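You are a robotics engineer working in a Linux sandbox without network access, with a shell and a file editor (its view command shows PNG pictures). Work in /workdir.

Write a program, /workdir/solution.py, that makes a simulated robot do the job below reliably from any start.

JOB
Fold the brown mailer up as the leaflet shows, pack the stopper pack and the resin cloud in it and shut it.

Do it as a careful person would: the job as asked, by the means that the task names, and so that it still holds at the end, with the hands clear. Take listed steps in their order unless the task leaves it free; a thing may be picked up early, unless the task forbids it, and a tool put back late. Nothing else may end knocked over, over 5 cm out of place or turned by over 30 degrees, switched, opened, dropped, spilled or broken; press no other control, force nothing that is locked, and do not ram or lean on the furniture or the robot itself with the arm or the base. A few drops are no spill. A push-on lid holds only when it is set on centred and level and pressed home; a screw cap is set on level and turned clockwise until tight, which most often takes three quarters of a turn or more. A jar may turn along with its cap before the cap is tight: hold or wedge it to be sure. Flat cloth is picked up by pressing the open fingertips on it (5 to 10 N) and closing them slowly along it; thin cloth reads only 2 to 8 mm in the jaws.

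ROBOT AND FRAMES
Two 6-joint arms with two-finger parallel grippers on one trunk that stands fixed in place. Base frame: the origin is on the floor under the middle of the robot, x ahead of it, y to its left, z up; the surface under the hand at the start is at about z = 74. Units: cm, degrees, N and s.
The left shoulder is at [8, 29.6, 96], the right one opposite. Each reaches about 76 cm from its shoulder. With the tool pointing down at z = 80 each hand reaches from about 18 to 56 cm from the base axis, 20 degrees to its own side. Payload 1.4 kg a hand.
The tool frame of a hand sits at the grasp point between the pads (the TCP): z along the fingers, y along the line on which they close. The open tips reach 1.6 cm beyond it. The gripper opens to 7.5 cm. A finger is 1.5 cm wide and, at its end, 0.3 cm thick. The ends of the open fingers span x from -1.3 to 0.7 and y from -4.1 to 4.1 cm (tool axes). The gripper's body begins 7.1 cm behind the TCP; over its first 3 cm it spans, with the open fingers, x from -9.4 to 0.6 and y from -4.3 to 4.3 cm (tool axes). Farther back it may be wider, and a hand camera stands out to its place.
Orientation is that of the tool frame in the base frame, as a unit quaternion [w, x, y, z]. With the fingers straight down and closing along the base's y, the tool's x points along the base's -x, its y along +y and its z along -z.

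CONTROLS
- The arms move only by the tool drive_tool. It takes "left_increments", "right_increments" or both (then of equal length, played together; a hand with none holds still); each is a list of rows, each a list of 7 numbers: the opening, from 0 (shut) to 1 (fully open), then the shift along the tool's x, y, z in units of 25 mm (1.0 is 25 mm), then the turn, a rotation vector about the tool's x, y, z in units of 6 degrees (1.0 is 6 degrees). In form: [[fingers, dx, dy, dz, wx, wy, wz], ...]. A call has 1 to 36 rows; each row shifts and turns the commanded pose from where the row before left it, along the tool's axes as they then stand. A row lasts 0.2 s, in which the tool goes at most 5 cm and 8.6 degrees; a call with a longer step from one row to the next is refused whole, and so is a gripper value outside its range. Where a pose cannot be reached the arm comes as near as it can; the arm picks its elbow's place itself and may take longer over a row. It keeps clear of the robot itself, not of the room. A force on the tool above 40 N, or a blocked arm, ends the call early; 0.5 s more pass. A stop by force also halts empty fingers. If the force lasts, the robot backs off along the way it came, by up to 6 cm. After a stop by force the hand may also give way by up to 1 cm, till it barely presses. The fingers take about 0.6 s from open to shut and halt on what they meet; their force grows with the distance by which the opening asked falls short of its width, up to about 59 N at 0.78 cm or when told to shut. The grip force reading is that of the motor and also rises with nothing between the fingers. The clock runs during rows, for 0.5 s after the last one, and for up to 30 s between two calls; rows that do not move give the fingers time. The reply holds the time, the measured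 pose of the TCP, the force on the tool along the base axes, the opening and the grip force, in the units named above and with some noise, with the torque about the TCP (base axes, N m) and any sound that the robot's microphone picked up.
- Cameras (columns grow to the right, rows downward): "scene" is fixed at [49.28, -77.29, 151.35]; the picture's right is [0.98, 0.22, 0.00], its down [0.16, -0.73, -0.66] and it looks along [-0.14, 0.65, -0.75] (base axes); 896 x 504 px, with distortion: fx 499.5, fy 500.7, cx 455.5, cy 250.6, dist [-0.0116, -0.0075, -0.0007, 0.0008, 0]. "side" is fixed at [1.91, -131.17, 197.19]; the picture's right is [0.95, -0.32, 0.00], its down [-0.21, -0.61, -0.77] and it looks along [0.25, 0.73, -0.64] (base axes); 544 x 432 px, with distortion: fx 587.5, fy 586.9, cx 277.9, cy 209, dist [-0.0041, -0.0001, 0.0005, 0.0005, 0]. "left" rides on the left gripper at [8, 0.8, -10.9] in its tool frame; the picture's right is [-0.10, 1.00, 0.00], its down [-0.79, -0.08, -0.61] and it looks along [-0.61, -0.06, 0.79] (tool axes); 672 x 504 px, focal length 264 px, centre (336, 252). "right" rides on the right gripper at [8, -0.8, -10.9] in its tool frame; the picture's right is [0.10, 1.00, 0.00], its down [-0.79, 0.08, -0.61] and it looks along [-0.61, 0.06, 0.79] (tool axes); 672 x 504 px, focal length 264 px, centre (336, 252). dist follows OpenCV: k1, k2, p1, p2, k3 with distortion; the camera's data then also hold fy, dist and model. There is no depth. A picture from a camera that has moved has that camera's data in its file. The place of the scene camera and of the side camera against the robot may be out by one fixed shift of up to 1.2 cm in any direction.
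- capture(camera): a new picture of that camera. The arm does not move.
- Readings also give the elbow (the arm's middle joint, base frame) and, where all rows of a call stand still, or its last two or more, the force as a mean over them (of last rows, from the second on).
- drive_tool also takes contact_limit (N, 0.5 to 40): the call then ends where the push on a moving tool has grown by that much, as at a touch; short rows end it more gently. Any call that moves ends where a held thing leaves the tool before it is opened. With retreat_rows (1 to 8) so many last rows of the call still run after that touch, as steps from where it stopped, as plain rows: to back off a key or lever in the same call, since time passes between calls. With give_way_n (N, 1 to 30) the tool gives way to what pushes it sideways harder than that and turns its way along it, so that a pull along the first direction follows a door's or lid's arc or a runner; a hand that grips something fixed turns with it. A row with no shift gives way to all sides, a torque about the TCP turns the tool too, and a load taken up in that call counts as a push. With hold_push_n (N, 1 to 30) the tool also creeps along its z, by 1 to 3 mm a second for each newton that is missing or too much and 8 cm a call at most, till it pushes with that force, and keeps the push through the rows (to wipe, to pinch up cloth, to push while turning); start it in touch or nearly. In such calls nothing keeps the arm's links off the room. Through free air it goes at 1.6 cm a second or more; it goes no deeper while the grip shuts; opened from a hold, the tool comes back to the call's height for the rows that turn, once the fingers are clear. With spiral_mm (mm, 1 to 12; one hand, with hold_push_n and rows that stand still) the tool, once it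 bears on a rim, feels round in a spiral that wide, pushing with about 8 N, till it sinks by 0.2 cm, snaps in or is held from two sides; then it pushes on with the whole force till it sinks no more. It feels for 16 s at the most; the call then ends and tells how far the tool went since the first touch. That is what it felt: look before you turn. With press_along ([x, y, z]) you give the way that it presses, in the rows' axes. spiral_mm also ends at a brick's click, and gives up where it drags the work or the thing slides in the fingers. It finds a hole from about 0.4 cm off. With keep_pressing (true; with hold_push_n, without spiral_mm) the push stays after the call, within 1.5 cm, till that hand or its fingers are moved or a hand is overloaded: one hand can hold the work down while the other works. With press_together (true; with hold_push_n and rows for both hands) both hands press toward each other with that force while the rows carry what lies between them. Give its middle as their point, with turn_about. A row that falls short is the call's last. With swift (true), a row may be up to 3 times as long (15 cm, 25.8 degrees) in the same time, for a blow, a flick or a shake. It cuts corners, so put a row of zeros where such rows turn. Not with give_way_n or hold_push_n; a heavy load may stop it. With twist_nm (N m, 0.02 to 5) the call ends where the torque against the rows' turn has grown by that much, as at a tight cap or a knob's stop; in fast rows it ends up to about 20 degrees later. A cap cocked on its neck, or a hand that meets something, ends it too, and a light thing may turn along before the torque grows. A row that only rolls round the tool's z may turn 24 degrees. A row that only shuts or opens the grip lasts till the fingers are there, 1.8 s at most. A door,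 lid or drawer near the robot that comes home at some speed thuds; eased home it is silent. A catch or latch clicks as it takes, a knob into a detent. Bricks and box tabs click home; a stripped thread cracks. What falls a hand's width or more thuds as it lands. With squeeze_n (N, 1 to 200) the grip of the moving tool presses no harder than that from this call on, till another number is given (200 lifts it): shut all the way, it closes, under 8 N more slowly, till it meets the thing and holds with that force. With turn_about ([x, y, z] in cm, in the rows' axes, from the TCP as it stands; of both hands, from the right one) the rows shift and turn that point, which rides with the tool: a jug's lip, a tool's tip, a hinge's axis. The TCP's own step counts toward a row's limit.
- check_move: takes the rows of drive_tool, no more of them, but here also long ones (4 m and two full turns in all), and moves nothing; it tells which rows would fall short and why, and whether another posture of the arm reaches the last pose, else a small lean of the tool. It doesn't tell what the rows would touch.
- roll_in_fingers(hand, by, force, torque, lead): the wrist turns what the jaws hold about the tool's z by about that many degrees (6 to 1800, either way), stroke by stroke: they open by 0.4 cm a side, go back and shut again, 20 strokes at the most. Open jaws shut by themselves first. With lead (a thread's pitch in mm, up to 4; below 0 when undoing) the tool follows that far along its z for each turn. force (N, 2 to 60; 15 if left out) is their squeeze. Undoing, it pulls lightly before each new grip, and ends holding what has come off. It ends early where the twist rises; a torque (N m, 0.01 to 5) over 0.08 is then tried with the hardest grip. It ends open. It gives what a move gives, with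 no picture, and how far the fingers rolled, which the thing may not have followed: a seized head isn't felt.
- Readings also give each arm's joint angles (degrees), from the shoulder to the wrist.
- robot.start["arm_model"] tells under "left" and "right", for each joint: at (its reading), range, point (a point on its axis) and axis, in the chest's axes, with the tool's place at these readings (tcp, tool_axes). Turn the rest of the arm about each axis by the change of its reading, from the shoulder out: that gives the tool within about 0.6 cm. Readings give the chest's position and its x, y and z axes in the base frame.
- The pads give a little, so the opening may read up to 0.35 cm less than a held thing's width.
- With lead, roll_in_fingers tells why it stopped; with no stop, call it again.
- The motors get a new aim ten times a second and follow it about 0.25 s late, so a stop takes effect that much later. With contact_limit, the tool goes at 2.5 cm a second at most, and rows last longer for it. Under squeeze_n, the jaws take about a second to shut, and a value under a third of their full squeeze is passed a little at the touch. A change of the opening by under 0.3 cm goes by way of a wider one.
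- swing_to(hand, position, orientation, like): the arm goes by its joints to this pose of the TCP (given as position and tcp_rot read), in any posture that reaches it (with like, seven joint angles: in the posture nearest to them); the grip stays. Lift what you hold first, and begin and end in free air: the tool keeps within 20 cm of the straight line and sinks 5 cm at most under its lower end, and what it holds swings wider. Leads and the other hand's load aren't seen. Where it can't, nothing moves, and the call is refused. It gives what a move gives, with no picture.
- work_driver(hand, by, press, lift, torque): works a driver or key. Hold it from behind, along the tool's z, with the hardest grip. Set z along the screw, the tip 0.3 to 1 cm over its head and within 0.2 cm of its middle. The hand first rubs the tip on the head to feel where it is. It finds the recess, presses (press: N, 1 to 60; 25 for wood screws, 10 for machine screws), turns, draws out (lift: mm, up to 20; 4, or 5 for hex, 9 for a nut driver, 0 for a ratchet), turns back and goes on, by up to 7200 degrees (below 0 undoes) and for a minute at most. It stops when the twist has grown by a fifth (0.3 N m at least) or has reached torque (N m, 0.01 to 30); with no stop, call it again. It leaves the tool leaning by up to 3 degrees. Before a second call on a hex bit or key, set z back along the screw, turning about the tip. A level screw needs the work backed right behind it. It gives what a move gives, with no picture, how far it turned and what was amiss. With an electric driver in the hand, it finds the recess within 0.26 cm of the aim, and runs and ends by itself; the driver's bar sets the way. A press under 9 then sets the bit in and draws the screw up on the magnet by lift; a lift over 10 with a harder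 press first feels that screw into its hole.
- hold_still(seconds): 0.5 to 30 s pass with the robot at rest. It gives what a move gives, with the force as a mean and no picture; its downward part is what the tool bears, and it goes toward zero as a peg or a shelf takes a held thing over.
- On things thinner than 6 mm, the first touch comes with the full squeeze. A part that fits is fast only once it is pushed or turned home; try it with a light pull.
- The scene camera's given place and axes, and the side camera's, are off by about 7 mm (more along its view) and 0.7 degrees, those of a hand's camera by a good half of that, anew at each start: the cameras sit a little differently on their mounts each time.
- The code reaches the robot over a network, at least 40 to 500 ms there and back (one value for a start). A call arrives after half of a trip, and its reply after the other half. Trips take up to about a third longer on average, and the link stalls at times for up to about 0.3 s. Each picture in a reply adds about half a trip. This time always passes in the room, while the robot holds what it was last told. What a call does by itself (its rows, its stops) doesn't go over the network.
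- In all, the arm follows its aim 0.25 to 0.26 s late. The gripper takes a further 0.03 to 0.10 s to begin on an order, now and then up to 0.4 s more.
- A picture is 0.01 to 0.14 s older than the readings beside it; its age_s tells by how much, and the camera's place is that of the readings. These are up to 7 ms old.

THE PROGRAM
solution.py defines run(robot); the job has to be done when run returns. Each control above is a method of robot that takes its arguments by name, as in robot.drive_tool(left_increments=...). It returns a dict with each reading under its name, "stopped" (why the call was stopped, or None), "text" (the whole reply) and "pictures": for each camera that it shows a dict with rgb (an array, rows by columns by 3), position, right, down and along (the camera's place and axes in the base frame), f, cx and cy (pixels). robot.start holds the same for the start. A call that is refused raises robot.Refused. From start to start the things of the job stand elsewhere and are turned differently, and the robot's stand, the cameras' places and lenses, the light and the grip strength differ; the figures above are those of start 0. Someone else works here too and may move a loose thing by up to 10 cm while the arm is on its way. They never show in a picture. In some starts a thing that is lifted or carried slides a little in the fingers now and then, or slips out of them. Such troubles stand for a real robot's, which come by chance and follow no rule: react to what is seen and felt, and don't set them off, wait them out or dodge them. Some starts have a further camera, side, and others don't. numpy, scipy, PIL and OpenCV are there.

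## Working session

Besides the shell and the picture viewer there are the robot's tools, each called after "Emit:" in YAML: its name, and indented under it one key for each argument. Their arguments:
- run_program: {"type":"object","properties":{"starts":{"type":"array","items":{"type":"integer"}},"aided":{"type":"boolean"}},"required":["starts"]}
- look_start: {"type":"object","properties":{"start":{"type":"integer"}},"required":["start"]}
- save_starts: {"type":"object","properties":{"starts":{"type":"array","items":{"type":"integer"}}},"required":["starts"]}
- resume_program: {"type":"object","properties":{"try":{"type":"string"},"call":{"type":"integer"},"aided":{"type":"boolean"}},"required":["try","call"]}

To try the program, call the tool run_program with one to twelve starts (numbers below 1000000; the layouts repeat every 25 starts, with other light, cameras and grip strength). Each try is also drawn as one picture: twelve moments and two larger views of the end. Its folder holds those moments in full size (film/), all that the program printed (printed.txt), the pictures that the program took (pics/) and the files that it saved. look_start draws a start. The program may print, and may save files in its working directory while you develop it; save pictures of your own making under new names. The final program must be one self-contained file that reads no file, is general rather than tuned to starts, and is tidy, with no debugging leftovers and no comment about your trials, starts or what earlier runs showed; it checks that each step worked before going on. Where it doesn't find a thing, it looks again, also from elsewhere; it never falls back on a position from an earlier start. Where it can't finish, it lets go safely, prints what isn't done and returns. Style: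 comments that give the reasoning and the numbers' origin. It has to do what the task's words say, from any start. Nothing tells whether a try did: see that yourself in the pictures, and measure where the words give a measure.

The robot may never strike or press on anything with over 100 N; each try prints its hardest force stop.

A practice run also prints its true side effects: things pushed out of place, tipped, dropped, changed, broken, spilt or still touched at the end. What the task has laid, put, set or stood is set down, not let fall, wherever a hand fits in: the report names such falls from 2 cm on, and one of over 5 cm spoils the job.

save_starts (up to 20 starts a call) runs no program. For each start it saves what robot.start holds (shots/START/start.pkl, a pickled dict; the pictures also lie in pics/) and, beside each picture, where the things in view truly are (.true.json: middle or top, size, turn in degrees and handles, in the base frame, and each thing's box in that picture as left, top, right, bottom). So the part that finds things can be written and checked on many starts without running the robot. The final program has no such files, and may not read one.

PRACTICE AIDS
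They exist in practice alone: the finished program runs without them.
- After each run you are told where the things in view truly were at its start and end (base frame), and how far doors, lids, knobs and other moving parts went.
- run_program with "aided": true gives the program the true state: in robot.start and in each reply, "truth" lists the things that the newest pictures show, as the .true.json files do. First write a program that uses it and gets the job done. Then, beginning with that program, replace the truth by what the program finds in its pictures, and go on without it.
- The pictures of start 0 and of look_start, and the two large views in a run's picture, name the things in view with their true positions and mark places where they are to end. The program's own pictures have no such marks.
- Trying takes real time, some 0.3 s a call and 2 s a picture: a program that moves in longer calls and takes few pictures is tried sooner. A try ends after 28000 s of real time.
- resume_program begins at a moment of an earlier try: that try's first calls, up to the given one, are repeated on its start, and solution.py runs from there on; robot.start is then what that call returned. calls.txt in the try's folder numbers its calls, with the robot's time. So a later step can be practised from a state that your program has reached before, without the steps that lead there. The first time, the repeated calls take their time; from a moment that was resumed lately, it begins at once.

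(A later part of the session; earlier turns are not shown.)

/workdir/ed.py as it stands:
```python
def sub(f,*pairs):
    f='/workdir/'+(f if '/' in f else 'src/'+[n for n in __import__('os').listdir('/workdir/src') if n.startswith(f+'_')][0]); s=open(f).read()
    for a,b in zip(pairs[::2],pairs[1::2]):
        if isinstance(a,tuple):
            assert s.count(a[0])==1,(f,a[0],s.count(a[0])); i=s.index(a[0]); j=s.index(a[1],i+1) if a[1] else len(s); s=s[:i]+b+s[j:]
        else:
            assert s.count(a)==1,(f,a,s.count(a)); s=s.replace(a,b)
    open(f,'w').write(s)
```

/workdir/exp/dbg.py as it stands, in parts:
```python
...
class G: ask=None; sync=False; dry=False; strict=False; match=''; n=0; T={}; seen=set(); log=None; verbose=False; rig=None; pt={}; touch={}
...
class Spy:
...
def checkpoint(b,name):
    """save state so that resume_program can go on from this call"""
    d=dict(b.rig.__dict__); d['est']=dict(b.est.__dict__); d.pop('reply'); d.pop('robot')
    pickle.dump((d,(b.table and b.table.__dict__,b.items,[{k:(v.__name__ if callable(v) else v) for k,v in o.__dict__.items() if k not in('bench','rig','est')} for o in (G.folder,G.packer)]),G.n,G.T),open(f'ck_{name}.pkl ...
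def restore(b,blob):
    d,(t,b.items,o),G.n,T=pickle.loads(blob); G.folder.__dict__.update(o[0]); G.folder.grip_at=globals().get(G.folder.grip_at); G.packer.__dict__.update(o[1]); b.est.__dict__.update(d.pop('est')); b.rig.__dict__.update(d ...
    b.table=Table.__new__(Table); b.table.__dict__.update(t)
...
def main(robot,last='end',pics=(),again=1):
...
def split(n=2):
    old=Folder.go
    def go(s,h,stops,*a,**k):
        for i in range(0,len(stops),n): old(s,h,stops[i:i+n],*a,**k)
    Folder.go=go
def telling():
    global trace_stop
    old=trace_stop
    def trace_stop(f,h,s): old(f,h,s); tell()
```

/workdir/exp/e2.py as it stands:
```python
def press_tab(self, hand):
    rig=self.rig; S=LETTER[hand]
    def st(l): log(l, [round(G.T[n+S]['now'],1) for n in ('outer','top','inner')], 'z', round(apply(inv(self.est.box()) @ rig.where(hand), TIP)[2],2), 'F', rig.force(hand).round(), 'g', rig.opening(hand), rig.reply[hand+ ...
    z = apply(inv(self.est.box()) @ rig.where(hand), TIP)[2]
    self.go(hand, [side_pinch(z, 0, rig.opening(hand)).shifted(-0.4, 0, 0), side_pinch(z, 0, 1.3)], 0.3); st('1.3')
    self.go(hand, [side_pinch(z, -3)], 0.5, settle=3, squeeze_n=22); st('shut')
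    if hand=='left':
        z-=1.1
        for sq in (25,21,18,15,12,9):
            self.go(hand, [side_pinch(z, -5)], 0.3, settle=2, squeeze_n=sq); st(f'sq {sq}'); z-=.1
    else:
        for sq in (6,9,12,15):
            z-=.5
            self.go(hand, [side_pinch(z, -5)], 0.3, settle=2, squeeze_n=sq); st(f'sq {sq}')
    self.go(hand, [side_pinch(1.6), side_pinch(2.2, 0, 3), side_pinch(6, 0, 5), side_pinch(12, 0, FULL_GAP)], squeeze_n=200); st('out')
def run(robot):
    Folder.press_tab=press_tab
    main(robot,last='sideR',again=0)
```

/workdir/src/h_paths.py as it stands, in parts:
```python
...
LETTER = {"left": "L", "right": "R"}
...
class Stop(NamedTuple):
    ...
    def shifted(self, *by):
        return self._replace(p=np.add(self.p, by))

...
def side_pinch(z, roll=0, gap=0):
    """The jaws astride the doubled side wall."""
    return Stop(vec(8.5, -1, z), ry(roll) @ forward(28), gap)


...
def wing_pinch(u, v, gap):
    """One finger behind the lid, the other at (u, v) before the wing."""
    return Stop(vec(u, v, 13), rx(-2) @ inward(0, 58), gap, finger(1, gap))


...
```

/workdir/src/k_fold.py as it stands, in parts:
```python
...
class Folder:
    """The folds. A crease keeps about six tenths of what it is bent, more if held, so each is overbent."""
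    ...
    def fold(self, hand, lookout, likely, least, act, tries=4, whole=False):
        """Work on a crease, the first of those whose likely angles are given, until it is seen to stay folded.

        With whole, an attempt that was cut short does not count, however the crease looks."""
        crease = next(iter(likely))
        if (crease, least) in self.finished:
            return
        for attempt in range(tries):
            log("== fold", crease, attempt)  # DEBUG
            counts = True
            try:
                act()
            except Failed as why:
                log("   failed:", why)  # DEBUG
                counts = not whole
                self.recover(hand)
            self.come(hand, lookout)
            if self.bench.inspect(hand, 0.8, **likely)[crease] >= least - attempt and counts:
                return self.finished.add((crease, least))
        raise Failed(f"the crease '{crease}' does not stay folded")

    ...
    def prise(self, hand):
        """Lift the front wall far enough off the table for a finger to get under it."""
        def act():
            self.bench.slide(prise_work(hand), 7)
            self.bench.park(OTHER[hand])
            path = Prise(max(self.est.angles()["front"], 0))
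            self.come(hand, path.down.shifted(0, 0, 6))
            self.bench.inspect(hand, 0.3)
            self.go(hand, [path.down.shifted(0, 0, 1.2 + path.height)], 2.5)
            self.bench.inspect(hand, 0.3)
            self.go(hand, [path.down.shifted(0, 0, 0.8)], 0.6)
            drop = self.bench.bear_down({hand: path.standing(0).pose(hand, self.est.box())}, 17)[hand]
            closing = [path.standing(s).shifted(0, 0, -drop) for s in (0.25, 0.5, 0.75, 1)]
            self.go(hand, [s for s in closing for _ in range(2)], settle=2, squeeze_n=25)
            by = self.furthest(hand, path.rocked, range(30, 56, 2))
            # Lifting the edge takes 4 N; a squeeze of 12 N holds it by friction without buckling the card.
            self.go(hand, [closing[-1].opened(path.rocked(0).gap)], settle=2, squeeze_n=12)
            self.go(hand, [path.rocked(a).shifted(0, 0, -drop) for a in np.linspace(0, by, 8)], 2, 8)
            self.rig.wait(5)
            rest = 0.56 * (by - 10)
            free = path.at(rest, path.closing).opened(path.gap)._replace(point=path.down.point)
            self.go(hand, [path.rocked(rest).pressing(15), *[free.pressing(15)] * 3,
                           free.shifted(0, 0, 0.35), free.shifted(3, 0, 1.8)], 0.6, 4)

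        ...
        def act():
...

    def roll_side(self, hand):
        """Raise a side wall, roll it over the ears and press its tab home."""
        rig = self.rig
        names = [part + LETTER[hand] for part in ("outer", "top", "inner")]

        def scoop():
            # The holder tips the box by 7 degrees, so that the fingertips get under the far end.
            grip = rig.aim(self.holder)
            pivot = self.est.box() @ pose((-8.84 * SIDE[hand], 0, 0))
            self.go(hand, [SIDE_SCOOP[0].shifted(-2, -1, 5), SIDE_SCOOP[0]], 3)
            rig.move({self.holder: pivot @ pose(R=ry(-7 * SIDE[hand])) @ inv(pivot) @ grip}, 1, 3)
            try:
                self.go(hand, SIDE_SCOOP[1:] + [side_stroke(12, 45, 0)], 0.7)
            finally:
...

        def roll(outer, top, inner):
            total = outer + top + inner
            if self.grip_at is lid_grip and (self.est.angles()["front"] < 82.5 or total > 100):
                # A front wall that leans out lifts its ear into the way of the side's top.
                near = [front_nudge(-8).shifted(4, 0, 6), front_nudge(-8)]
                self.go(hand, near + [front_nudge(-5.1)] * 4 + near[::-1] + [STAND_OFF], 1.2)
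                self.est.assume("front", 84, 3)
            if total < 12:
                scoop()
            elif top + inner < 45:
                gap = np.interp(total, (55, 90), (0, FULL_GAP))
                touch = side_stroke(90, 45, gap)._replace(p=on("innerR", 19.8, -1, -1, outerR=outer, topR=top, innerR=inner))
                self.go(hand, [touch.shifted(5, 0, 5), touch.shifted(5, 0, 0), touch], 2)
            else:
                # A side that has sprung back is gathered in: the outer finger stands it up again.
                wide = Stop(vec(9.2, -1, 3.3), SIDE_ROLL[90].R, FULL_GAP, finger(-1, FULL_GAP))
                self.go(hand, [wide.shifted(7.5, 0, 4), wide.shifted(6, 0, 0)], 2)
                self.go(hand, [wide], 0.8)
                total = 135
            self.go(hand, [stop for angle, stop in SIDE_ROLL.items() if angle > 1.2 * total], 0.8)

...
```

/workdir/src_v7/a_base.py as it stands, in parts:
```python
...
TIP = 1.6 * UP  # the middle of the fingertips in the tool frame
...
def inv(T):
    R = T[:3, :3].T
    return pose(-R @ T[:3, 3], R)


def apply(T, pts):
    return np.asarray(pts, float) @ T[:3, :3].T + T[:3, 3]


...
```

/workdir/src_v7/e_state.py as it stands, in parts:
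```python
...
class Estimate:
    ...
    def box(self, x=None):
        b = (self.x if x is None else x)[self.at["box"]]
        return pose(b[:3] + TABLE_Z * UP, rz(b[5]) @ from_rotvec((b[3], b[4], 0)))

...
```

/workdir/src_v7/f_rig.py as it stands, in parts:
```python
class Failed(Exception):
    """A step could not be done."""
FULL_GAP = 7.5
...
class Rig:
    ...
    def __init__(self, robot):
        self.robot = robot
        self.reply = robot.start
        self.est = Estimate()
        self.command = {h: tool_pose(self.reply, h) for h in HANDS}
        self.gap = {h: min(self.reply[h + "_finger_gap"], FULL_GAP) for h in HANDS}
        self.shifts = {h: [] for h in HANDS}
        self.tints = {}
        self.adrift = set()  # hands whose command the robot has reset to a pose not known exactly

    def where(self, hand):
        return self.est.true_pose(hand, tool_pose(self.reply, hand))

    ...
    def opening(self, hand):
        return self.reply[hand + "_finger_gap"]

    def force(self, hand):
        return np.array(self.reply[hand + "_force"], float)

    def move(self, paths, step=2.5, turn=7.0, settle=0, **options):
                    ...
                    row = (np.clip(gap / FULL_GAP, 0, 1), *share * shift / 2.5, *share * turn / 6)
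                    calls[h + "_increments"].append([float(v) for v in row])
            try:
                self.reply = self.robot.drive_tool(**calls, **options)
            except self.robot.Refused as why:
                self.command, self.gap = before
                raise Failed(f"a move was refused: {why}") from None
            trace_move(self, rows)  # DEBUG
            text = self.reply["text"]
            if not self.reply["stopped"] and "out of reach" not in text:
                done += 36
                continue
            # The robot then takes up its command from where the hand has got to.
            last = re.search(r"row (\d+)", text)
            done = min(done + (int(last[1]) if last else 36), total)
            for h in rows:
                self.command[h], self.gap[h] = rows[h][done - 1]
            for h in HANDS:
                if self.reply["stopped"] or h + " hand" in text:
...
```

```bash
cd /workdir && python3 - <<'E'
from ed import sub
sub('f','''        self.adrift = set()  # hands''','''        self.clicks = 0  # how many the microphone has picked up
        self.adrift = set()  # hands''',
'''            text = self.reply["text"]
''','''            text = self.reply["text"]
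            self.clicks += "click" in text
''')
sub('k',('''    def press_tab(self, hand):''','''    def roll_side'''),'''    def press_tab(self, hand):
        """Pinch the doubled side wall and drag it down until its tab is home."""
        rig, clicks = self.rig, self.rig.clicks
        self.go(hand, [side_pinch(1.6, 0, 2.3).shifted(-0.5, 0, 0)], 0.4)
        # The tab rides over the floor; pushed down meanwhile, it jams there. So the jaws shut unloaded.
        for lift in (0.2, 0.4, 0.6):
            z = apply(inv(self.est.box()) @ rig.where(hand), TIP)[2] + lift
            self.go(hand, [side_pinch(z, 0, rig.opening(hand)).shifted(-0.4, 0, 0), side_pinch(z, 0, 1.3)], 0.3,
                    squeeze_n=200)
            self.go(hand, [side_pinch(z, -3)], 0.5, settle=3, squeeze_n=18)
            if rig.opening(hand) < 1.25:  # three boards
                break
        else:
            raise Failed("the inner wall does not close")
        # Only under a light squeeze does the outer pad slip, so that the push goes down the inner wall.
        while z > 0 and rig.force(hand)[2] < 24 and rig.clicks == clicks:
            z -= 0.5
            self.go(hand, [side_pinch(z, -5)], 0.3, settle=2, squeeze_n=10)
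        self.go(hand, [side_pinch(z, -5, 2.5), side_pinch(3, 0, 3), side_pinch(6, 0, 5)])
        self.go(hand, [side_pinch(12, 0, FULL_GAP)], squeeze_n=200)

''',
'''        With whole, an attempt that was cut short does not count, however the crease looks."""''',
'''        With whole, the first attempts do not count if they were cut short, however the crease looks."""''',
'''counts = not whole
''','''counts = not whole or attempt > 1
''',
'''        names = [part + LETTER[hand] for part in ("outer", "top", "inner")]
''','''        names = [part + LETTER[hand] for part in ("outer", "top", "inner")]
        clicks = rig.clicks
''',
'''        def act():
            outer, top, inner = (self''','''        def act():
            nonlocal clicks
            outer, top, inner = (self''',
'''                roll(outer, top, inner)
            self.press_tab(hand)
''','''                clicks = rig.clicks
                roll(outer, top, inner)
            self.press_tab(hand)
            if rig.clicks == clicks:
                raise Failed("the tab did not click home")
''')
sub('exp/dbg.py','b.rig.__dict__.update(d);','b.rig.__dict__.update(d);')
E
for s in 33 35 46; do ./lw 84/$s pack wings | grep -v "^spot"; done
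```

```text
#### 084_start33
@pack 274 t=699
275 r [10 -5.4 8.1] [0.5 0.1 -0.1] F [-1 3 0] g 4.0
276 48.5 -1.9 -105 err 0.5 0.2 -1 m 149/168
277 r [4.8 -5.3 4.7] [0.3 -0.2 0 ] F [2 -2 2] g 3.5
279 r [4.8 -5.2 4.3] [0.3 0 0.4] F [4 -5 10] g 0.2
281 l [17 -3 13] [0 -0.1 0 ] F [0 -3 0] g 7.5
282 47.4 -1.3 -86 err 0.5 0.2 -1 tilt 1 m 165/170
slip [0.2 -0.8 0.4 0.7 1.3 0.2]
== fold wingL 0
283 l [10.9 7.6 10.6] [-0.1 0 0.3] F [1 0 1] g 6.5
285 l [5.5 3.1 11 ] [0.5 0 0 ] F [6 -4 0] g 2.6
286 l [10.3 -1.4 13.7] [-0.1 0.1 0.1] F [0 1 -2] g 2.6
287 l [15 3.2 13 ] [-0.1 -0.1 -0.1] F [-2 -8 -1] g 5.9
288 l [5 2.8 13 ] [0 -0.2 0.3] F [1 -6 0] g 5.0
289 l [4.4 5 13 ] [-0.1 0.1 0.1] F [0 6 0] g 0.6
290 l [14 2.3 13 ] [0 -0.1 0 ] F [0 -2 0] g 6.0
291 l [15 -6 19] [0.1 -0.1 0 ] F [0 4 -1] g 7.5
292 48.0 -1.4 -85 err 0.6 0.4 -1 wingL:39~6(42) m 154/174
== fold wingL 1
293 l [10.4 3.4 10.9] [-0.1 -0.3 -0.1] F [1 -3 2] g 6.4
295 l [5.5 3.1 11 ] [0.2 -0.2 0 ] F [5 -4 1] g 2.6
296 l [10.3 -1.4 13.7] [-0.1 0 0.1] F [-3 3 -1] g 2.6
297 l [15 3.2 13 ] [0 -0.2 0 ] F [0 -8 0] g 6.0
298 l [5 2.8 13 ] [0.2 -0.3 0 ] F [2 2 2] g 5.0
299 l [4.4 5 13 ] [0 0 0] F [-1 5 1] g 0.7
300 l [14 2.3 13 ] [0 -0.2 -0.1] F [-1 -5 -2] g 6.0
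301 l [15 -6 19] [0 -0.2 -0.1] F [0 2 -1] g 7.5
302 48.1 -1.5 -85 err 0.6 0.3 -1 wingL:75~1(73?) m 200/223
== fold wingL 2
303 l [15 3.2 13 ] [-0.1 -0.2 0 ] F [-1 2 1] g 6.0
304 l [5 2.8 13 ] [0 -0.4 0 ] F [1 -5 0] g 5.0
305 l [4.4 5 13 ] [-0.1 0 0 ] F [0 6 1] g 0.8
306 l [14 2.3 13 ] [0 -0.3 -0.2] F [0 -3 -2] g 6.0
307 l [15 -6 19] [0 -0.3 0 ] F [0 4 0] g 7.3
308 48.1 -1.4 -85 err 0.6 0.3 -1 wingL:97~2(95?) m 198/222
310 r [8.7 -5.8 8.9] [0.2 -0.2 -0.2] F [0 4 -2] g 4.5
312 l [10 -5 8.1] [-0.1 -0.3 0.1] F [2 -5 0] g 4.0
313 47.9 -1.5 -85 err 0.6 0.1 -1 front:84~5(90) m 158/189
314 l [4.8 -5.6 4.7] [-0.1 -0.6 0.1] F [4 -4 2] g 3.5
316 l [4.8 -5.2 4.3] [-0.1 -0.1 0.4] F [4 -5 8] g 0.2
318 r [17 -3 13] [0.4 -0.3 -0.1] F [0 -2 0] g 7.5
319 46.6 -2.8 -100 err 0.9 0.3 -1 m 176/184
slip [0.6 0.7 0.4 -1 1.6 -0.2]
== fold wingR 0
320 r [11 6.8 10.8] [0.3 -0.1 0.1] F [1 0 1] g 6.5
322 r [5.5 3.1 11 ] [0.8 0 0 ] F [5 -3 0] g 2.7
323 r [10.3 -1.4 13.7] [0.2 0.1 0 ] F [-2 4 -2] g 2.6
324 r [15 3.2 13 ] [0.3 -0.2 0 ] F [-2 -6 0] g 6.0
325 r [5 2.8 13 ] [0.5 0 -0.1] F [2 -5 1] g 5.0
326 r [4.4 5 13 ] [0.4 0.1 -0.2] F [1 5 1] g 0.7
327 r [14 2.3 13 ] [0.3 0 -0.1] F [-1 -4 0] g 6.0
328 r [15 -6 19] [0.2 -0.1 -0.1] F [1 4 1] g 7.5
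329 46.9 -2.5 -100 err 0.7 0.3 -1 wingR:90~2(90?) m 210/233
@wings 329 t=832


#### 084_start35
@pack 312 t=816
313 r [10 -5.3 8.1] [0.7 0.1 -0.2] F [0 -7 1] g 4.0
314 46.1 -1.8 -86 err 1.4 0.2 -2 m 139/157
315 r [4.8 -5.2 4.7] [0.4 0.2 0 ] F [1 -1 2] g 3.5
317 r [4.8 -5.2 4.3] [0.4 0.2 0.2] F [2 -5 9] g 0.3
318 l [17 -3 13] [0 0.2 0.1] F [0 -1 2] g 7.5
319 46.2 -1.4 -87 err 1.0 0.2 -2 m 160/168
slip [0.3 -0.8 0.2 -0.1 -0.1 0.8]
== fold wingL 0
320 l [10.9 7.7 10.6] [-0.3 0 0.5] F [1 1 2] g 6.5
322 l [5.5 3.1 11 ] [0.4 0.1 0.1] F [3 -3 2] g 2.6
323 l [10.3 -1.4 13.7] [-0.2 0.4 0.2] F [-2 4 -2] g 2.6
324 l [15 3.2 13 ] [-0.2 0.2 -0.1] F [-1 -7 0] g 6.0
325 l [5 2.8 13 ] [0 0 -0.1] F [1 4 1] g 5.0
326 l [4.4 5 13 ] [-0.1 0.3 0.1] F [1 5 1] g 0.7
327 l [14 2.3 13 ] [0 0.4 0.1] F [-1 -4 1] g 6.0
328 l [15 -6 19] [-0.1 0.1 0 ] F [1 4 1] g 7.5
329 46.8 -1.7 -87 err 1.4 0.3 -2 wingL:39~6(91?) m 165/190
== fold wingL 1
330 l [10.4 4.2 11 ] [-0.2 0 0 ] F [2 -3 2] g 6.5
failed: the jaws missed the card
333 r [4.8 -5.2 4.3] [0.3 0.1 0.2] F [1 2 9] g 0.3
334 l [15 -6 19] [-0.1 0.2 -0.1] F [-1 4 0] g 7.5
335 47.2 -1.5 -87 err 1.3 0.7 -1 wingL:93~2(91) m 197/228
337 r [8.7 -5.8 8.9] [0.4 0.2 -0.3] F [0 1 -3] g 4.5
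339 l [10 -5.1 8.1] [-0.2 0.2 0.3] F [2 -3 1] g 4.0
340 46.8 -1.7 -87 err 1.4 0.3 -1 front:84~5(90) m 151/198
341 l [4.8 -5.6 4.7] [-0.1 0 0.1] F [3 -3 1] g 3.5
343 l [4.8 -5.2 4.3] [-0.2 0.3 0.5] F [3 -6 4] g 0.2
345 r [17 -3 13] [0.4 0.2 -0.3] F [-2 -2 -1] g 7.5
346 46.5 -0.9 -91 err 1.3 0.4 -1 tilt 1 m 176/181
slip [-0.1 0.3 0.5 -1.5 -1.4 -0.1]
== fold wingR 0
347 r [11 5.9 10.9] [0.5 0.3 -0.2] F [0 -2 -2] g 6.5
349 r [5.5 3.1 11 ] [0.9 0.4 -0.1] F [4 -2 -1] g 2.6
350 r [10.3 -1.4 13.7] [0.4 0.5 -0.1] F [-2 5 -2] g 2.6
351 r [15 3.2 13 ] [0.6 0.2 0 ] F [-2 -9 1] g 6.0
352 r [5 2.8 13 ] [0.7 0.2 -0.4] F [1 7 -1] g 5.0
353 r [4.4 5 13 ] [0.7 0.6 -0.3] F [0 5 1] g 0.6
354 r [14 2.3 13 ] [0.5 0.3 -0.1] F [-1 -7 0] g 6.0
355 r [15 -6 19] [0.3 0.1 -0.2] F [1 3 1] g 7.3
356 46.8 -0.7 -91 err 1.6 0.5 -2 wingR:92~2(91?) m 207/237
@wings 356 t=932


#### 084_start46
@pack 276 t=796
277 r [10 -5.3 8.1] [0 -0.1 0.3] F [2 -5 1] g 4.0
278 50.1 7.1 -91 err 0.1 -0.6 0 m 140/190
279 r [4.8 -5.3 4.7] [-0.1 -0.1 0.4] F [4 -6 1] g 3.5
281 r [4.8 -5.2 4.3] [-0.2 0.1 0.8] F [4 -6 6] g 0.2
283 l [17 -3 13] [0.4 -0.2 -0.2] F [0 -3 1] g 7.5
284 49.3 7.1 -80 err -0.5 -0.7 0 tilt 1 wingL:-4~1(-20) m 138/158
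slip [0.4 -0.6 0.8 1.5 0.3 -0.1]
== fold wingL 0
285 l [11 7.4 10.7] [0.4 -0.1 -0.3] F [0 5 1] g 6.5
287 l [5.5 3.1 11 ] [0.9 0.1 -0.3] F [4 -3 1] g 2.7
288 l [10.3 -1.4 13.7] [0.3 0.1 -0.2] F [-3 3 -2] g 2.6
289 l [15 3.2 13 ] [0.4 -0.1 -0.3] F [-1 -7 0] g 6.0
290 l [5 2.8 13 ] [0.6 0 -0.5] F [2 9 -1] g 5.0
291 l [4.4 5 13 ] [0.6 0.1 -0.4] F [1 -3 -1] g 0.5
292 l [14 2.3 13 ] [0.4 -0.1 -0.3] F [-2 -6 0] g 6.0
293 l [15 -6 19] [0.2 -0.2 -0.2] F [1 4 0] g 7.5
294 49.9 6.8 -79 err -0.4 -0.5 1 wingL:100~3(95?) m 213/235
296 r [8.7 -5.8 8.9] [-0.3 0 0.2] F [-2 9 -2] g 4.5
298 l [10 -4.9 8.1] [0.3 -0.2 -0.1] F [1 -6 0] g 4.0
299 49.6 6.7 -80 err -0.3 -0.8 0 m 148/171
300 l [4.8 -5.6 4.7] [0.4 -0.2 -0.3] F [2 -4 1] g 3.5
302 l [4.8 -5.2 4.3] [0.3 -0.1 0.1] F [4 -5 8] g 0.2
304 r [17 -3 13] [0 0 0.4] F [0 -2 2] g 7.3
305 49.3 5.4 -99 err 0.4 -0.7 0 m 175/188
slip [0.3 1 0.1 -0.1 1.3 -0.5]
== fold wingR 0
306 r [11 6.9 10.8] [-0.2 0 0.7] F [1 -2 2] g 6.5
308 r [5.5 3.1 11 ] [0.5 0.2 0.3] F [7 -5 2] g 2.6
309 r [10.3 -1.4 13.7] [-0.3 0.1 0.3] F [-3 4 -2] g 2.5
310 r [15 3.2 13 ] [-0.1 0.1 0.3] F [0 -8 0] g 6.0
311 r [5 2.8 13 ] [-0.2 -0.1 0.5] F [4 -6 0] g 5.0
312 r [4.4 5 13 ] [-0.3 0.2 0.5] F [1 -2 -2] g 0.5
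313 r [14 2.3 13 ] [-0.2 0.1 0.1] F [-1 -1 -1] g 6.0
314 r [15 -6 19] [-0.2 -0.1 0.2] F [-1 5 1] g 7.4
315 49.7 5.8 -99 err 0.2 -0.5 0 wingR:25~1(26?) m 177/202
== fold wingR 1
316 r [10.8 4 10.9] [-0.3 -0.3 0.5] F [2 -4 1] g 6.5
318 r [5.5 3.1 11 ] [0.2 0 0.4] F [7 -4 2] g 2.6
319 r [10.3 -1.4 13.7] [-0.3 0.1 0.5] F [-4 4 -2] g 2.6
320 r [15 3.2 13 ] [-0.2 -0.1 0.4] F [1 -7 0] g 6.0
321 r [5 2.8 13 ] [-0.1 -0.2 0.6] F [4 -4 1] g 5.0
322 r [4.4 5 13 ] [-0.2 0.1 0.5] F [0 6 1] g 0.7
323 r [14 2.3 13 ] [-0.3 0.1 0.3] F [-2 9 -2] g 6.0
324 r [15 -6 19] [-0.1 -0.2 0.3] F [-1 4 -1] g 7.2
325 49.8 5.8 -99 err 0.2 -0.4 0 wingR:73~1(74?) m 205/228
== fold wingR 2
326 r [15 3.2 13 ] [-0.3 -0.2 0.6] F [1 -7 0] g 6.0
327 r [5 2.8 13 ] [-0.2 -0.2 0.6] F [5 -11 1] g 5.0
328 r [4.4 5 13 ] [-0.3 0 0.6] F [3 -4 -1] g 0.7
329 r [14 2.3 13 ] [-0.3 0 0.3] F [-2 5 0] g 6.0
330 r [15 -6 19] [-0.2 -0.2 0.4] F [-2 5 -1] g 7.4
331 49.8 5.8 -99 err 0.1 -0.4 0 wingR:78~1(77?) m 205/227
@wings 331 t=948
```

```bash
cd /workdir && cat > exp/e2.py <<'E'
def run(robot):
    old=Folder.fold_wing
    def fw(s,h):
        if h=='right':
            telling(); split(2); Folder.fold.__defaults__=(1,False); checkpoint(s.bench,'pack'); G.pics='scene'
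        old(s,h)
    Folder.fold_wing=fw
    main(robot,last='wings',again=0)
E
./mk exp/e2.py runs/084_start46/ck_pack.pkl
```

```text
(no output)
```

Emit:
resume_program:
  try: "084_start46"
  call: 276
  aided: true

```text
start 46: the program ran to its end; ended at 928 s after 70 calls; force stops 0; side effects: mailer front is still touched; picture: runs/086_start46/film.png
truly, at the start (base frame, cm): brown mailer middle [40.1, 4.3, 74.2], turned -50.0 degrees; stopper pack middle [41.6, -21.7, 75.0], turned 73.0 degrees; brown mailer inside top [40.4, 4.6, 74.3], turned -50.0 degrees; resin cloud middle [53.6, 41.6, 74.9], turned 175.0 degrees; brown mailer left back ear middle [39.5, 17.8, 74.2], turned to -0.0 degrees (shut 90.0, open 0.0); brown mailer left outer wall middle [32.5, 13.6, 74.2], turned to -0.0 degrees (shut 90.0, open 0.0); brown mailer left wall top middle [30.2, 16.2, 74.2], turned to -0.0 degrees (shut 90.0, open 0.0); brown mailer left inner wall middle [28.1, 18.9, 74.2], turned to -0.0 degrees (shut 90.0, open 0.0); brown mailer right front ear middle [40.7, -9.2, 74.2], turned to -0.0 degrees (shut 90.0, open 0.0); brown mailer front wall middle [33.7, -1.0, 74.2], turned to -0.0 degrees (shut 90.0, open 0.0); brown mailer left lid wing middle [46.4, 22.5, 74.2], turned to -0.0 degrees (shut 90.0, open 0.0); brown mailer left front ear middle [27.0, 7.4, 74.2], turned to -0.0 degrees (shut 90.0, open 0.0); brown mailer back wall middle [46.5, 9.6, 74.2], turned to -0.1 degrees (shut 90.0, open 0.0); brown mailer right outer wall middle [47.8, -4.9, 74.2], turned to -0.0 degrees (shut 90.0, open 0.0); brown mailer lid middle [52.8, 14.8, 74.2], turned to 0.0 degrees (shut 90.0, open 0.0); brown mailer right wall top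 middle [50.0, -7.6, 74.2], turned to -0.0 degrees (shut 90.0, open 0.0)
truly, at the end (base frame, cm): brown mailer middle [50.6, 5.8, 74.1], turned -99.0 degrees; stopper pack middle [51.0, 2.4, 75.3], turned -10.0 degrees; brown mailer inside top [51.0, 5.7, 74.3], turned -99.0 degrees; resin cloud middle [52.0, 8.9, 75.2], turned 175.0 degrees; brown mailer left front ear middle [49.1, 14.6, 77.1], turned to 89.5 degrees (shut 90.0, open 0.0); brown mailer left wall top middle [51.9, 14.2, 80.5], turned to 77.8 degrees (shut 90.0, open 0.0); brown mailer left inner wall middle [51.8, 13.8, 77.5], turned to 101.4 degrees (shut 90.0, open 0.0); brown mailer left outer wall middle [51.9, 14.5, 77.3], turned to 89.7 degrees (shut 90.0, open 0.0); brown mailer front wall middle [45.6, 6.5, 77.3], turned to 91.2 degrees (shut 90.0, open 0.0); brown mailer left back ear middle [55.2, 13.7, 77.4], turned to 89.5 degrees (shut 90.0, open 0.0); brown mailer left lid wing middle [56.1, 12.5, 85.6], turned to 95.8 degrees (shut 90.0, open 0.0); brown mailer back wall middle [56.1, 4.9, 77.3], turned to 82.0 degrees (shut 90.0, open 0.0); brown mailer lid middle [57.2, 4.8, 85.3], turned to 0.2 degrees (shut 90.0, open 0.0); brown mailer right front ear middle [46.6, -2.2, 77.1], turned to 89.5 degrees (shut 90.0, open 0.0); brown mailer right inner wall middle [49.4, -2.3, 77.5], turned to 102.7 degrees (shut 90.0, open 0.0); brown mailer right wall top middle [49.3, -2.7, 80.5], turned to 76.4 degrees (shut 90.0, open 0.0)
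truly, parts that move: brown mailer left back ear turns from 90 (shut) to 0 (open) degrees: -0 at the start, -18.6 to 161.8 on the way, 89.5 at the end; brown mailer left outer wall turns from 90 (shut) to 0 (open) degrees: -0 at the start, -0 to 90.6 on the way, 89.7 at the end; brown mailer left wall top turns from 90 (shut) to 0 (open) degrees: -0 at the start, -0.1 to 93.9 on the way, 77.8 at the end; brown mailer left inner wall turns from 90 (shut) to 0 (open) degrees: -0 at the start, -0.1 to 109.9 on the way, 101.4 at the end; brown mailer right front ear turns from 90 (shut) to 0 (open) degrees: -0 at the start, -7.9 to 160.4 on the way, 89.5 at the end; brown mailer front wall turns from 90 (shut) to 0 (open) degrees: -0 at the start, -0 to 140.3 on the way, 91.2 at the end; brown mailer left lid wing turns from 90 (shut) to 0 (open) degrees: -0 at the start, -40.8 to 172 on the way, 95.8 at the end; brown mailer left front ear turns from 90 (shut) to 0 (open) degrees: -0 at the start, -7.9 to 156.7 on the way, 89.5 at the end
```

```bash
cd /workdir && ./lw 86 | sed -n '/@pack/,$p'; ./lg 86 | head
```

```text
@pack 307 t=876 == fold wingR 0
308 r [11 6.9 10.8] [0.4 -0.1 0 ] F [0 1 2] g 6.5 x=50.4 y=5.7 z=74.1 yaw=-99 tilt=0 backEL=90 backER=89 front=91 frontEL=90 innerL=102 innerR=103 outerL=90 outerR=90 topL=78 topR=76 wingL=96
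311 r [11 5.1 10.9] [0.4 0.4 0 ] F [-1 5 3] g 0.2 wingR=9
313 r [10.7 4.1 10.9] [0.3 0.3 0 ] F [-2 4 0] g 0.2 wingR=28
315 r [10 3.2 11 ] [0.2 0.2 0.1] F [-3 6 -2] g 0.2 wingR=47
317 r [9.1 2.5 11 ] [0.7 0.2 -0.2] F [5 -3 1] g 0.7 wingR=53
319 r [8 2.2 11 ] [1 0.2 -0.2] F [7 -4 2] g 2.6 frontER=90 wingR=61
321 r [6.9 2.3 11 ] [1 0.3 -0.1] F [7 -3 1] g 2.6 wingR=80
323 r [5.9 2.7 11 ] [0.8 0.3 -0.1] F [5 -3 2] g 2.6 wingR=102
325 r [5.5 3.1 11 ] [0.8 0.2 -0.2] F [6 -4 1] g 2.6 wingR=109
327 r [8.1 2.3 11 ] [0.5 0 -0.5] F [-4 4 -2] g 2.6 wingR=74
329 r [10.3 -1.4 13.7] [0.2 0.2 -0.2] F [-3 4 -2] g 2.6 wingR=58
331 r [15 3.2 13 ] [0.3 0 -0.1] F [0 -7 0] g 6.0 back=82
333 r [7 2.5 13 ] [0.5 -0.1 -0.1] F [2 -1 2] g 6.0 wingR=94
335 r [5 2.8 13 ] [0.6 0 -0.2] F [5 -7 0] g 5.0 wingR=116
337 r [4.4 5 13 ] [0.5 0.3 -0.3] F [1 6 1] g 0.6 wingR=172
339 r [8 2.3 13 ] [0.2 0.1 -0.3] F [-2 6 -1] g 6.0 wingR=93
341 r [14 2.3 13 ] [0.3 0.1 -0.3] F [-2 8 -1] g 6.0
343 r [15 -6 19] [0.3 -0.1 -0.4] F [0 4 1] g 7.3
345 50.0 5.6 -99 err 0.3 -0.5 0 wingR:95~2(93?) m 204/233
@wings 345 t=924

#### 086_start46
278 50.1 7.2 -91 err 0.0 -0.6 -0 m 150/192
spot [50 7 -91] -> [50 6 -80] 18 -18
284 49.4 7.1 -79 err -0.4 -0.7 1 tilt 1 wingL:-3~1(-20) m 134/157
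slip [0.3 -0.5 0.8 1.4 0.4 -0.6]
== fold wingL 0
291 >> stopped in row 6 (left hand): the held thing left the tool; the commanded pose is now the measured one
295 49.9 6.7 -79 err -0.3 -0.6 1 wingL:102~3(96?) m 213/231
spot [50 7 -79] -> [50 7 -79] 18 18
301 49.6 6.7 -80 err -0.3 -0.8 0 wingL:103~3(96) m 161/191
```

```bash
cd /workdir && python3 - <<'E'
from ed import sub
sub('k','''np.linspace(angle, 135, 15)], 0.7, 6)''','''np.linspace(angle, 145, 16)], 0.7, 6)''',
'''            self.go(hand, [wing_pinch(15, 0, 4), wing_pinch(15, 3.2, 6)], 3)
            self.go(hand, [wing_pinch(10, 3.2, 6), wing_pinch(7''','''            v = np.interp(back, (80, 88), (4.6, 3.6))  # the front finger has to pass behind the wing's tip
            self.go(hand, [wing_pinch(15, 0, 4), wing_pinch(15, v, 6)], 3)
            self.go(hand, [wing_pinch(10, v, 6), wing_pinch(7''')
E
cat src/j_items.py; for s in 31 41; do ./lg 84/$s sideR pack | grep -v "^spot" | cut -c1-150 | head -24; done
```

```text
PAD = vec(0, 0, 0.8)  # the middle of the pads' contact with a low item
PACKING_TILT = 35  # passes over the front wall with the gripper's body still clear of the lid
PACKING_GRIPS = (35, 29, 41, 23)  # an item taken at another tilt goes in slanting by the difference
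ALL_GRIPS = PACKING_GRIPS + (12, 0, 48, -12, -22, -29)  # the last ones reach in beside the robot's plate
CARRY_HEIGHT = 3.5  # clears the other item


def item_grip(name, end, tilt):
    """The tool's pose in an item's frame: closing across it, leaning toward one of its ends."""
    return tip_at((0, 0, ITEMS[name][2] - 0.6), rz(end) @ ry(-tilt) @ DOWN, PAD)


def way_in(start, side, slant):
    """An item's poses on its way from a point to one side of the box (box frame).

    It stays low until it is in front of the wings, is rolled a little so that the outer finger clears
    the side wall, and is at last put against the back wall, which leaves the tuck flap its room."""
    u, z = 3.3 * side, BOARD + 0.4 + 4 * abs(sind(slant))
    near = (np.copysign(19, start[0]), -3) if abs(start[0]) > 13 or start[1] > 0 else start[:2]
    points = [(*near, CARRY_HEIGHT + 0.5), (*near, z + 8.5), (u, -0.6, z + 8.5), (u, 0.1, z + 6.8), (u, 0.3, z + 1), (u, 1.2, z)]
    return [pose(p, ry(-11 * side) @ rz(90) @ ry(slant)) for p in points]


PACK_WORK = [{hand: Stop(vec(u, -3, z), forward(PACKING_TILT))} for hand in HANDS for u, z in ((19, 4), (0, 10))]


def from_plate(p):
    """The level offset of points from the robot's plate."""
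    return (p - np.clip(p, *PLATE)) * (1, 1, 0)


def skirting(hand, A, B):
    """Poses on the way from A to B, moved out as far as they need to pass the robot's plate."""
    return [first_good((pose(by * unit(from_plate(T[:3, 3]) + (0.1, 0, 0))) @ T for by in range(11)),
                       lambda P: self_clearance({hand: P}), 3)[0]
            for T in (between(A, B, s) for s in (0.15, 0.3, 0.5, 0.7, 0.85))]


class Packer:
    """Handles the two items."""

    def __init__(self, bench):
        self.bench, self.rig, self.est = bench, bench.rig, bench.est
        self.free_slots = [-1, 1]

    def reach(self, hand, T):
        """The margin at a pose and on the way in to it."""
        walls = surface_points(self.est.angles())
        walls = apply(self.est.box(), walls[walls[:, 2] > 1.5])
        return min(min(self.bench.room({hand: P}), 8 * gripper_clearance(P, FULL_GAP, walls)) for P in (T, T @ pose(-9 * UP)))

    def glance(self, hand, name):
        """Look at an item from close by; True if it is where it was taken to be."""
        was = self.bench.items[name]
        found = spot_item(self.rig.view(self.rig.picture(hand)), name)
        trace_item(name, found)  # DEBUG
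        if found is None:
            self.rig.move({hand: pose(5 * UP) @ self.rig.aim(hand)})
            self.bench.find_item(name)
            return False
        turn = wrap(2 * (yaw_of(found[0]) - yaw_of(was))) / 2
        self.bench.items[name] = flat_pose(*found[0][:2, 3], yaw_of(was) + turn)
        return np.linalg.norm(found[0][:3, 3] - was[:3, 3]) < 1.2 and abs(turn) < 10

    def places(self, name, zone):
        """Places for an item clear of a zone (points) and all else, the near and roomy ones first."""
        bench, table = self.bench, self.bench.table
        busy = np.vstack([zone, bench.item_points(name)])[:, :2]
        places = block(range(12, 68, 2), range(-46, 62, 2), (TABLE_Z,))
        apart = np.linalg.norm(places[:, None, :2] - busy, axis=2).min(1)
        safe = np.minimum(table.to_any[table.index(places)] - 4, 2 * table.depth(places) - 8)
        merit = np.min([apart - 5, safe, np.linalg.norm(from_plate(places), axis=1) / 2 - 3], 0).clip(max=5)
        merit -= 0.12 * np.linalg.norm(places - bench.items[name][:3, 3], axis=1)
        return places[safe > 0][np.argsort(-merit[safe > 0])]

    def draw_near(self, name, zone):
        """With a fingertip, pull an item that no grip reaches toward a place where one does."""
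        bench = self.bench

        def at(hand, shift, z):
            return bench.fingertip(hand, bench.items[name][:3, 3] + shift + (ITEMS[name][2] + z) * UP)

        start = bench.items[name][:3, 3]
        hand = max(HANDS, key=lambda h: bench.room({h: at(h, 0, 0)}) - np.linalg.norm(start - ARM_BASE[h]))
        places = sorted(self.places(name, zone)[:300], key=lambda p: np.linalg.norm(p - start))
        goal = next((p for p in places if bench.room({hand: at(hand, p - start, 0)}) > 6
                     and self.best_grip(name, ALL_GRIPS, pose(p - start) @ bench.items[name])[0] > 12), None)
        if goal is None:
            raise Failed(f"the {name} lies out of reach")
        bench.park(OTHER[hand])
        bench.travel(hand, at(hand, 0, 3) @ pose(-9 * UP))
        if self.glance(hand, name):
            shift = unit(goal - start) * min(np.linalg.norm(goal - start) + 2, 14)
            top = bench.items[name][:3, 3] + ITEMS[name][2] * UP
            self.attempt(hand, lambda h: bench.drag({h: [top + s * shift for s in np.linspace(0, 1, 4)]}, 6))
            bench.items[name] = pose(shift) @ bench.items[name]

    def holds(self, hand, name):
        return abs(self.rig.opening(hand) - ITEMS[name][1] + 0.2) < 0.8

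    def transfer(self, hand, name, grip, way):
        """Take an item and carry it by way of some poses, setting it down at the last. False if it did not get there."""
        bench, rig = self.bench, self.rig
        bench.park(OTHER[hand])
        bench.travel(hand, pose(2 * UP) @ bench.items[name] @ grip @ pose(-8 * UP))
        if not self.glance(hand, name):
            return False
        taken = bench.items[name] @ grip
        rig.move({hand: taken @ pose(-3 * UP)}, 2)
        rig.move({hand: taken}, 0.8)
        rig.move({hand: (None, 0)}, settle=4, squeeze_n=20)
        for T in [pose(CARRY_HEIGHT * UP) @ bench.items[name]] + way:
            if self.holds(hand, name):
                length = np.linalg.norm(pose_change(rig.aim(hand), T @ grip)[:3])
                detour = skirting(hand, rig.aim(hand), T @ grip) if length > 10 and T[2, 3] < TABLE_Z + 5 else []
                rig.move({hand: detour + [T @ grip]}, np.clip(length / 5, 0.5, 2.5))
        arrived = self.holds(hand, name)
        rig.move({hand: (None, max(rig.opening(hand), ITEMS[name][1]) + 0.8)}, settle=2, squeeze_n=200)
        rig.move({hand: pose(9 * UP) @ rig.aim(hand)}, 1.5)
        if arrived:
            bench.items[name] = way[-1]
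        return arrived

    def set_aside(self, name, zone):
        """Put an item clear of a zone (points), where it can later be taken for packing."""
        bench = self.bench
        for _ in range(7):
            margin, hand, end, tilt = self.best_grip(name, ALL_GRIPS)
            log("grip", name, round(margin), hand, end, tilt)  # DEBUG
            if margin < 6:
                self.draw_near(name, zone)
                continue
            grip = item_grip(name, end, tilt)
            goals = (flat_pose(*p[:2], atan2d(*(p - ARM_BASE[hand])[1::-1]) - end + turn)
                     for p in self.places(name, zone) for turn in (0, -35, 35, -70, 70))
            goal = next((T for T in goals if self.reach(hand, T @ grip) > 10
                         and self.reach(hand, T @ item_grip(name, end, PACKING_GRIPS[1])) > 10), None)
            if goal is not None: log("grip to", goal[:2, 3], np.linalg.norm((zone - goal[:3, 3])[:, :2], axis=1).min().round(1))  # DEBUG
            if goal is not None and self.attempt(hand, self.transfer, name, grip, [pose(CARRY_HEIGHT * UP) @ goal, goal]):
                self.rig.move({hand: (goal @ grip @ pose(-10 * UP), FULL_GAP)})
                self.glance(hand, name)
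                if np.linalg.norm(bench.items[name][:3, 3] - goal[:3, 3]) < 3:
                    return bench.park(hand)
        raise Failed(f"the {name} could not be moved")

    def best_grip(self, name, tilts, item=None):
        """Margin, hand, end and tilt of the grip with most room; earlier tilts win when there is enough."""
        item = self.bench.items[name] if item is None else item
        hands = sorted(HANDS, key=lambda h: np.linalg.norm(item[:3, 3] - ARM_BASE[h]))
        grips = [(hand, end, tilt) for hand in hands for tilt in tilts for end in (0, 180)]
        grip, margin = first_good(grips, lambda g: self.reach(g[0], item @ item_grip(name, *g[1:])), 14)
        return margin, *grip

    def attempt(self, hand, action, *arguments):
        """What an action returns; if a move of it ends early, the hand draws back."""
        try:
            return action(hand, *arguments)
        except Failed as why:
            log("   failed:", why)  # DEBUG
            self.rig.back_off(hand)
            return False

    def clear_away(self):
        """Move the items off the blank and out of where it and the hands will sweep."""
        bench = self.bench
        items, bench.items = bench.items, {}
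        stations = [self.est.box()]
        hand, spot = bench.best_hand(prise_work, stations[0])
        stations += [spot, bench.best_spot(front_work(hand), spot).pose]
        stations += [bench.best_hand(back_work, stations[-1])[1]]
        stations += [bench.best_spot(together(hand, SIDE_WORK, front_grip()), stations[-1]).pose for hand in HANDS]
        bench.items = items
        blank = surface_points({})[::2]
        zone = np.vstack([apply(between(A, B, s), blank) for A, B in zip(stations, stations[1:4]) for s in (0, 0.3, 0.6, 1)]
                         + [apply(B, block(range(-28, 29, 4), (-6, 0, 6), (0,))) for B in stations[4:]])
        for name in ITEMS:
            in_the_way = np.linalg.norm((zone - items[name][:3, 3])[:, :2], axis=1).min() < 6
            if in_the_way or self.best_grip(name, PACKING_GRIPS)[0] < 9:
                self.set_aside(name, zone)

    def in_box(self, hand, name):
        """Look into the box: most of the item has to show on its floor."""
        rig = self.rig
        self.bench.travel(hand, Stop(vec(2, -2.5, 17), forward(PACKING_TILT)).pose(hand, self.est.box()))
        self.bench.inspect(hand, 0.8)
        view = rig.view(rig.picture(hand))
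        floor = block(np.arange(-7.5, 7.6, 0.25), np.arange(-4.5, 4.9, 0.25), (2,))
        area = sample(view.coloured(name).astype(np.float32), view.pic.project(apply(self.est.box(), floor))).sum() / 16
        log("in box", name, area)  # DEBUG
        return area > 8

    def pack(self, name):
        bench = self.bench
        for _ in range(9):
            margin, hand, end, tilt = self.best_grip(name, PACKING_GRIPS)
            log("grip", name, round(margin), hand, end, tilt)  # DEBUG
            if margin < 6:
                self.set_aside(name, apply(self.est.box(), block(range(-18, 19, 3), range(-12, 31, 3), (0,))))
                continue
            bench.park(OTHER[hand])
            if not self.in_box(hand, name):
                side = max(self.free_slots, key=lambda s: s * SIDE[hand])
                B = self.est.box()
                way = way_in(apply(inv(B), bench.items[name][:3, 3]), side, tilt - PACKING_TILT)
                self.attempt(hand, self.transfer, name, item_grip(name, end, tilt), [B @ T @ pose(R=rz(-end)) for T in way])
                if not self.in_box(hand, name):
                    continue
                self.free_slots.remove(side)
            del bench.items[name]
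            return bench.park(hand)
        raise Failed(f"the {name} could not be put in")
#### 084_start31
@sideR 214 t=572
grip stopper pack 19 right 0 29
221 47.7 8.0 -98 err -0.6 -0.4 1 m 206/215
in box stopper pack 0.0
224 item stopper pack [39.6 -22 ] 0.04 err [0.07 0.37] 2
231 47.7 8.0 -98 err -0.6 -0.4 1 m 213/222
in box stopper pack 0.0
grip stopper pack 17 right 0 29
234 47.7 8.0 -98 err -0.6 -0.4 1 m 206/215
in box stopper pack 0.0
237 item stopper pack [39.4 -12.3] 0.05 err [-0.13 0.17] 1
239 47.7 8.1 -98 err -0.6 -0.4 1 m 205/213
in box stopper pack 0.0
grip stopper pack 17 right 0 29
242 47.6 8.1 -98 err -0.6 -0.5 1 m 205/213
in box stopper pack 0.0
245 item stopper pack [39.5 -12.1] 0.03 err [-0.01 0.4 ] 2
259 47.8 8.0 -98 err -0.5 -0.4 1 m 203/214
in box stopper pack 29.34253
grip resin cloud 13 left 180 23
263 47.7 8.2 -97 err -0.7 -0.5 2 m 212/223
in box resin cloud 0.0
266 item resin cloud [50.8 38.9] 0.1 err [-1.44 1.27] 1
#### 084_start41
@sideR 226 t=645
grip stopper pack 31 right 0 35
233 49.7 8.1 -100 err -0.1 -0.7 -1 wingL:-8~1(-15) innerR:99~1(106) m 235/248
in box stopper pack 0.0
236 item stopper pack [40.5 -23.4] 0.05 err [-1.03 -0.34] 0
243 49.6 8.2 -99 err -0.2 -0.8 -0 wingL:-9~1(-15) innerR:99~1(106) m 226/236
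in box stopper pack 0.0
grip stopper pack 28 right 0 35
246 49.6 8.2 -99 err -0.2 -0.8 -0 innerR:99~1(106) m 224/237
in box stopper pack 0.0
249 item stopper pack [45.2 -28.7] 0.07 err [-1.07 -0.22] 0
251 49.7 8.1 -100 err -0.1 -0.7 -1 innerR:99~1(106) m 225/238
in box stopper pack 0.0
grip stopper pack 46 right 0 35
254 49.7 8.2 -100 err -0.1 -0.8 -1 innerR:99~1(106) m 225/237
in box stopper pack 0.0
257 item stopper pack [45.2 -28.6] 0.06 err [-1.07 -0.14] 0
271 49.9 8.3 -99 err -0.3 -1.0 -0 innerR:99~1(106) m 235/245
in box stopper pack 28.365417
grip resin cloud 32 left 0 35
275 50.2 8.1 -99 err -0.1 -0.6 0 m 195/212
in box resin cloud 0.0
278 item resin cloud [58.8 48.8] 0.06 err [-1.59 0.29] 1
```

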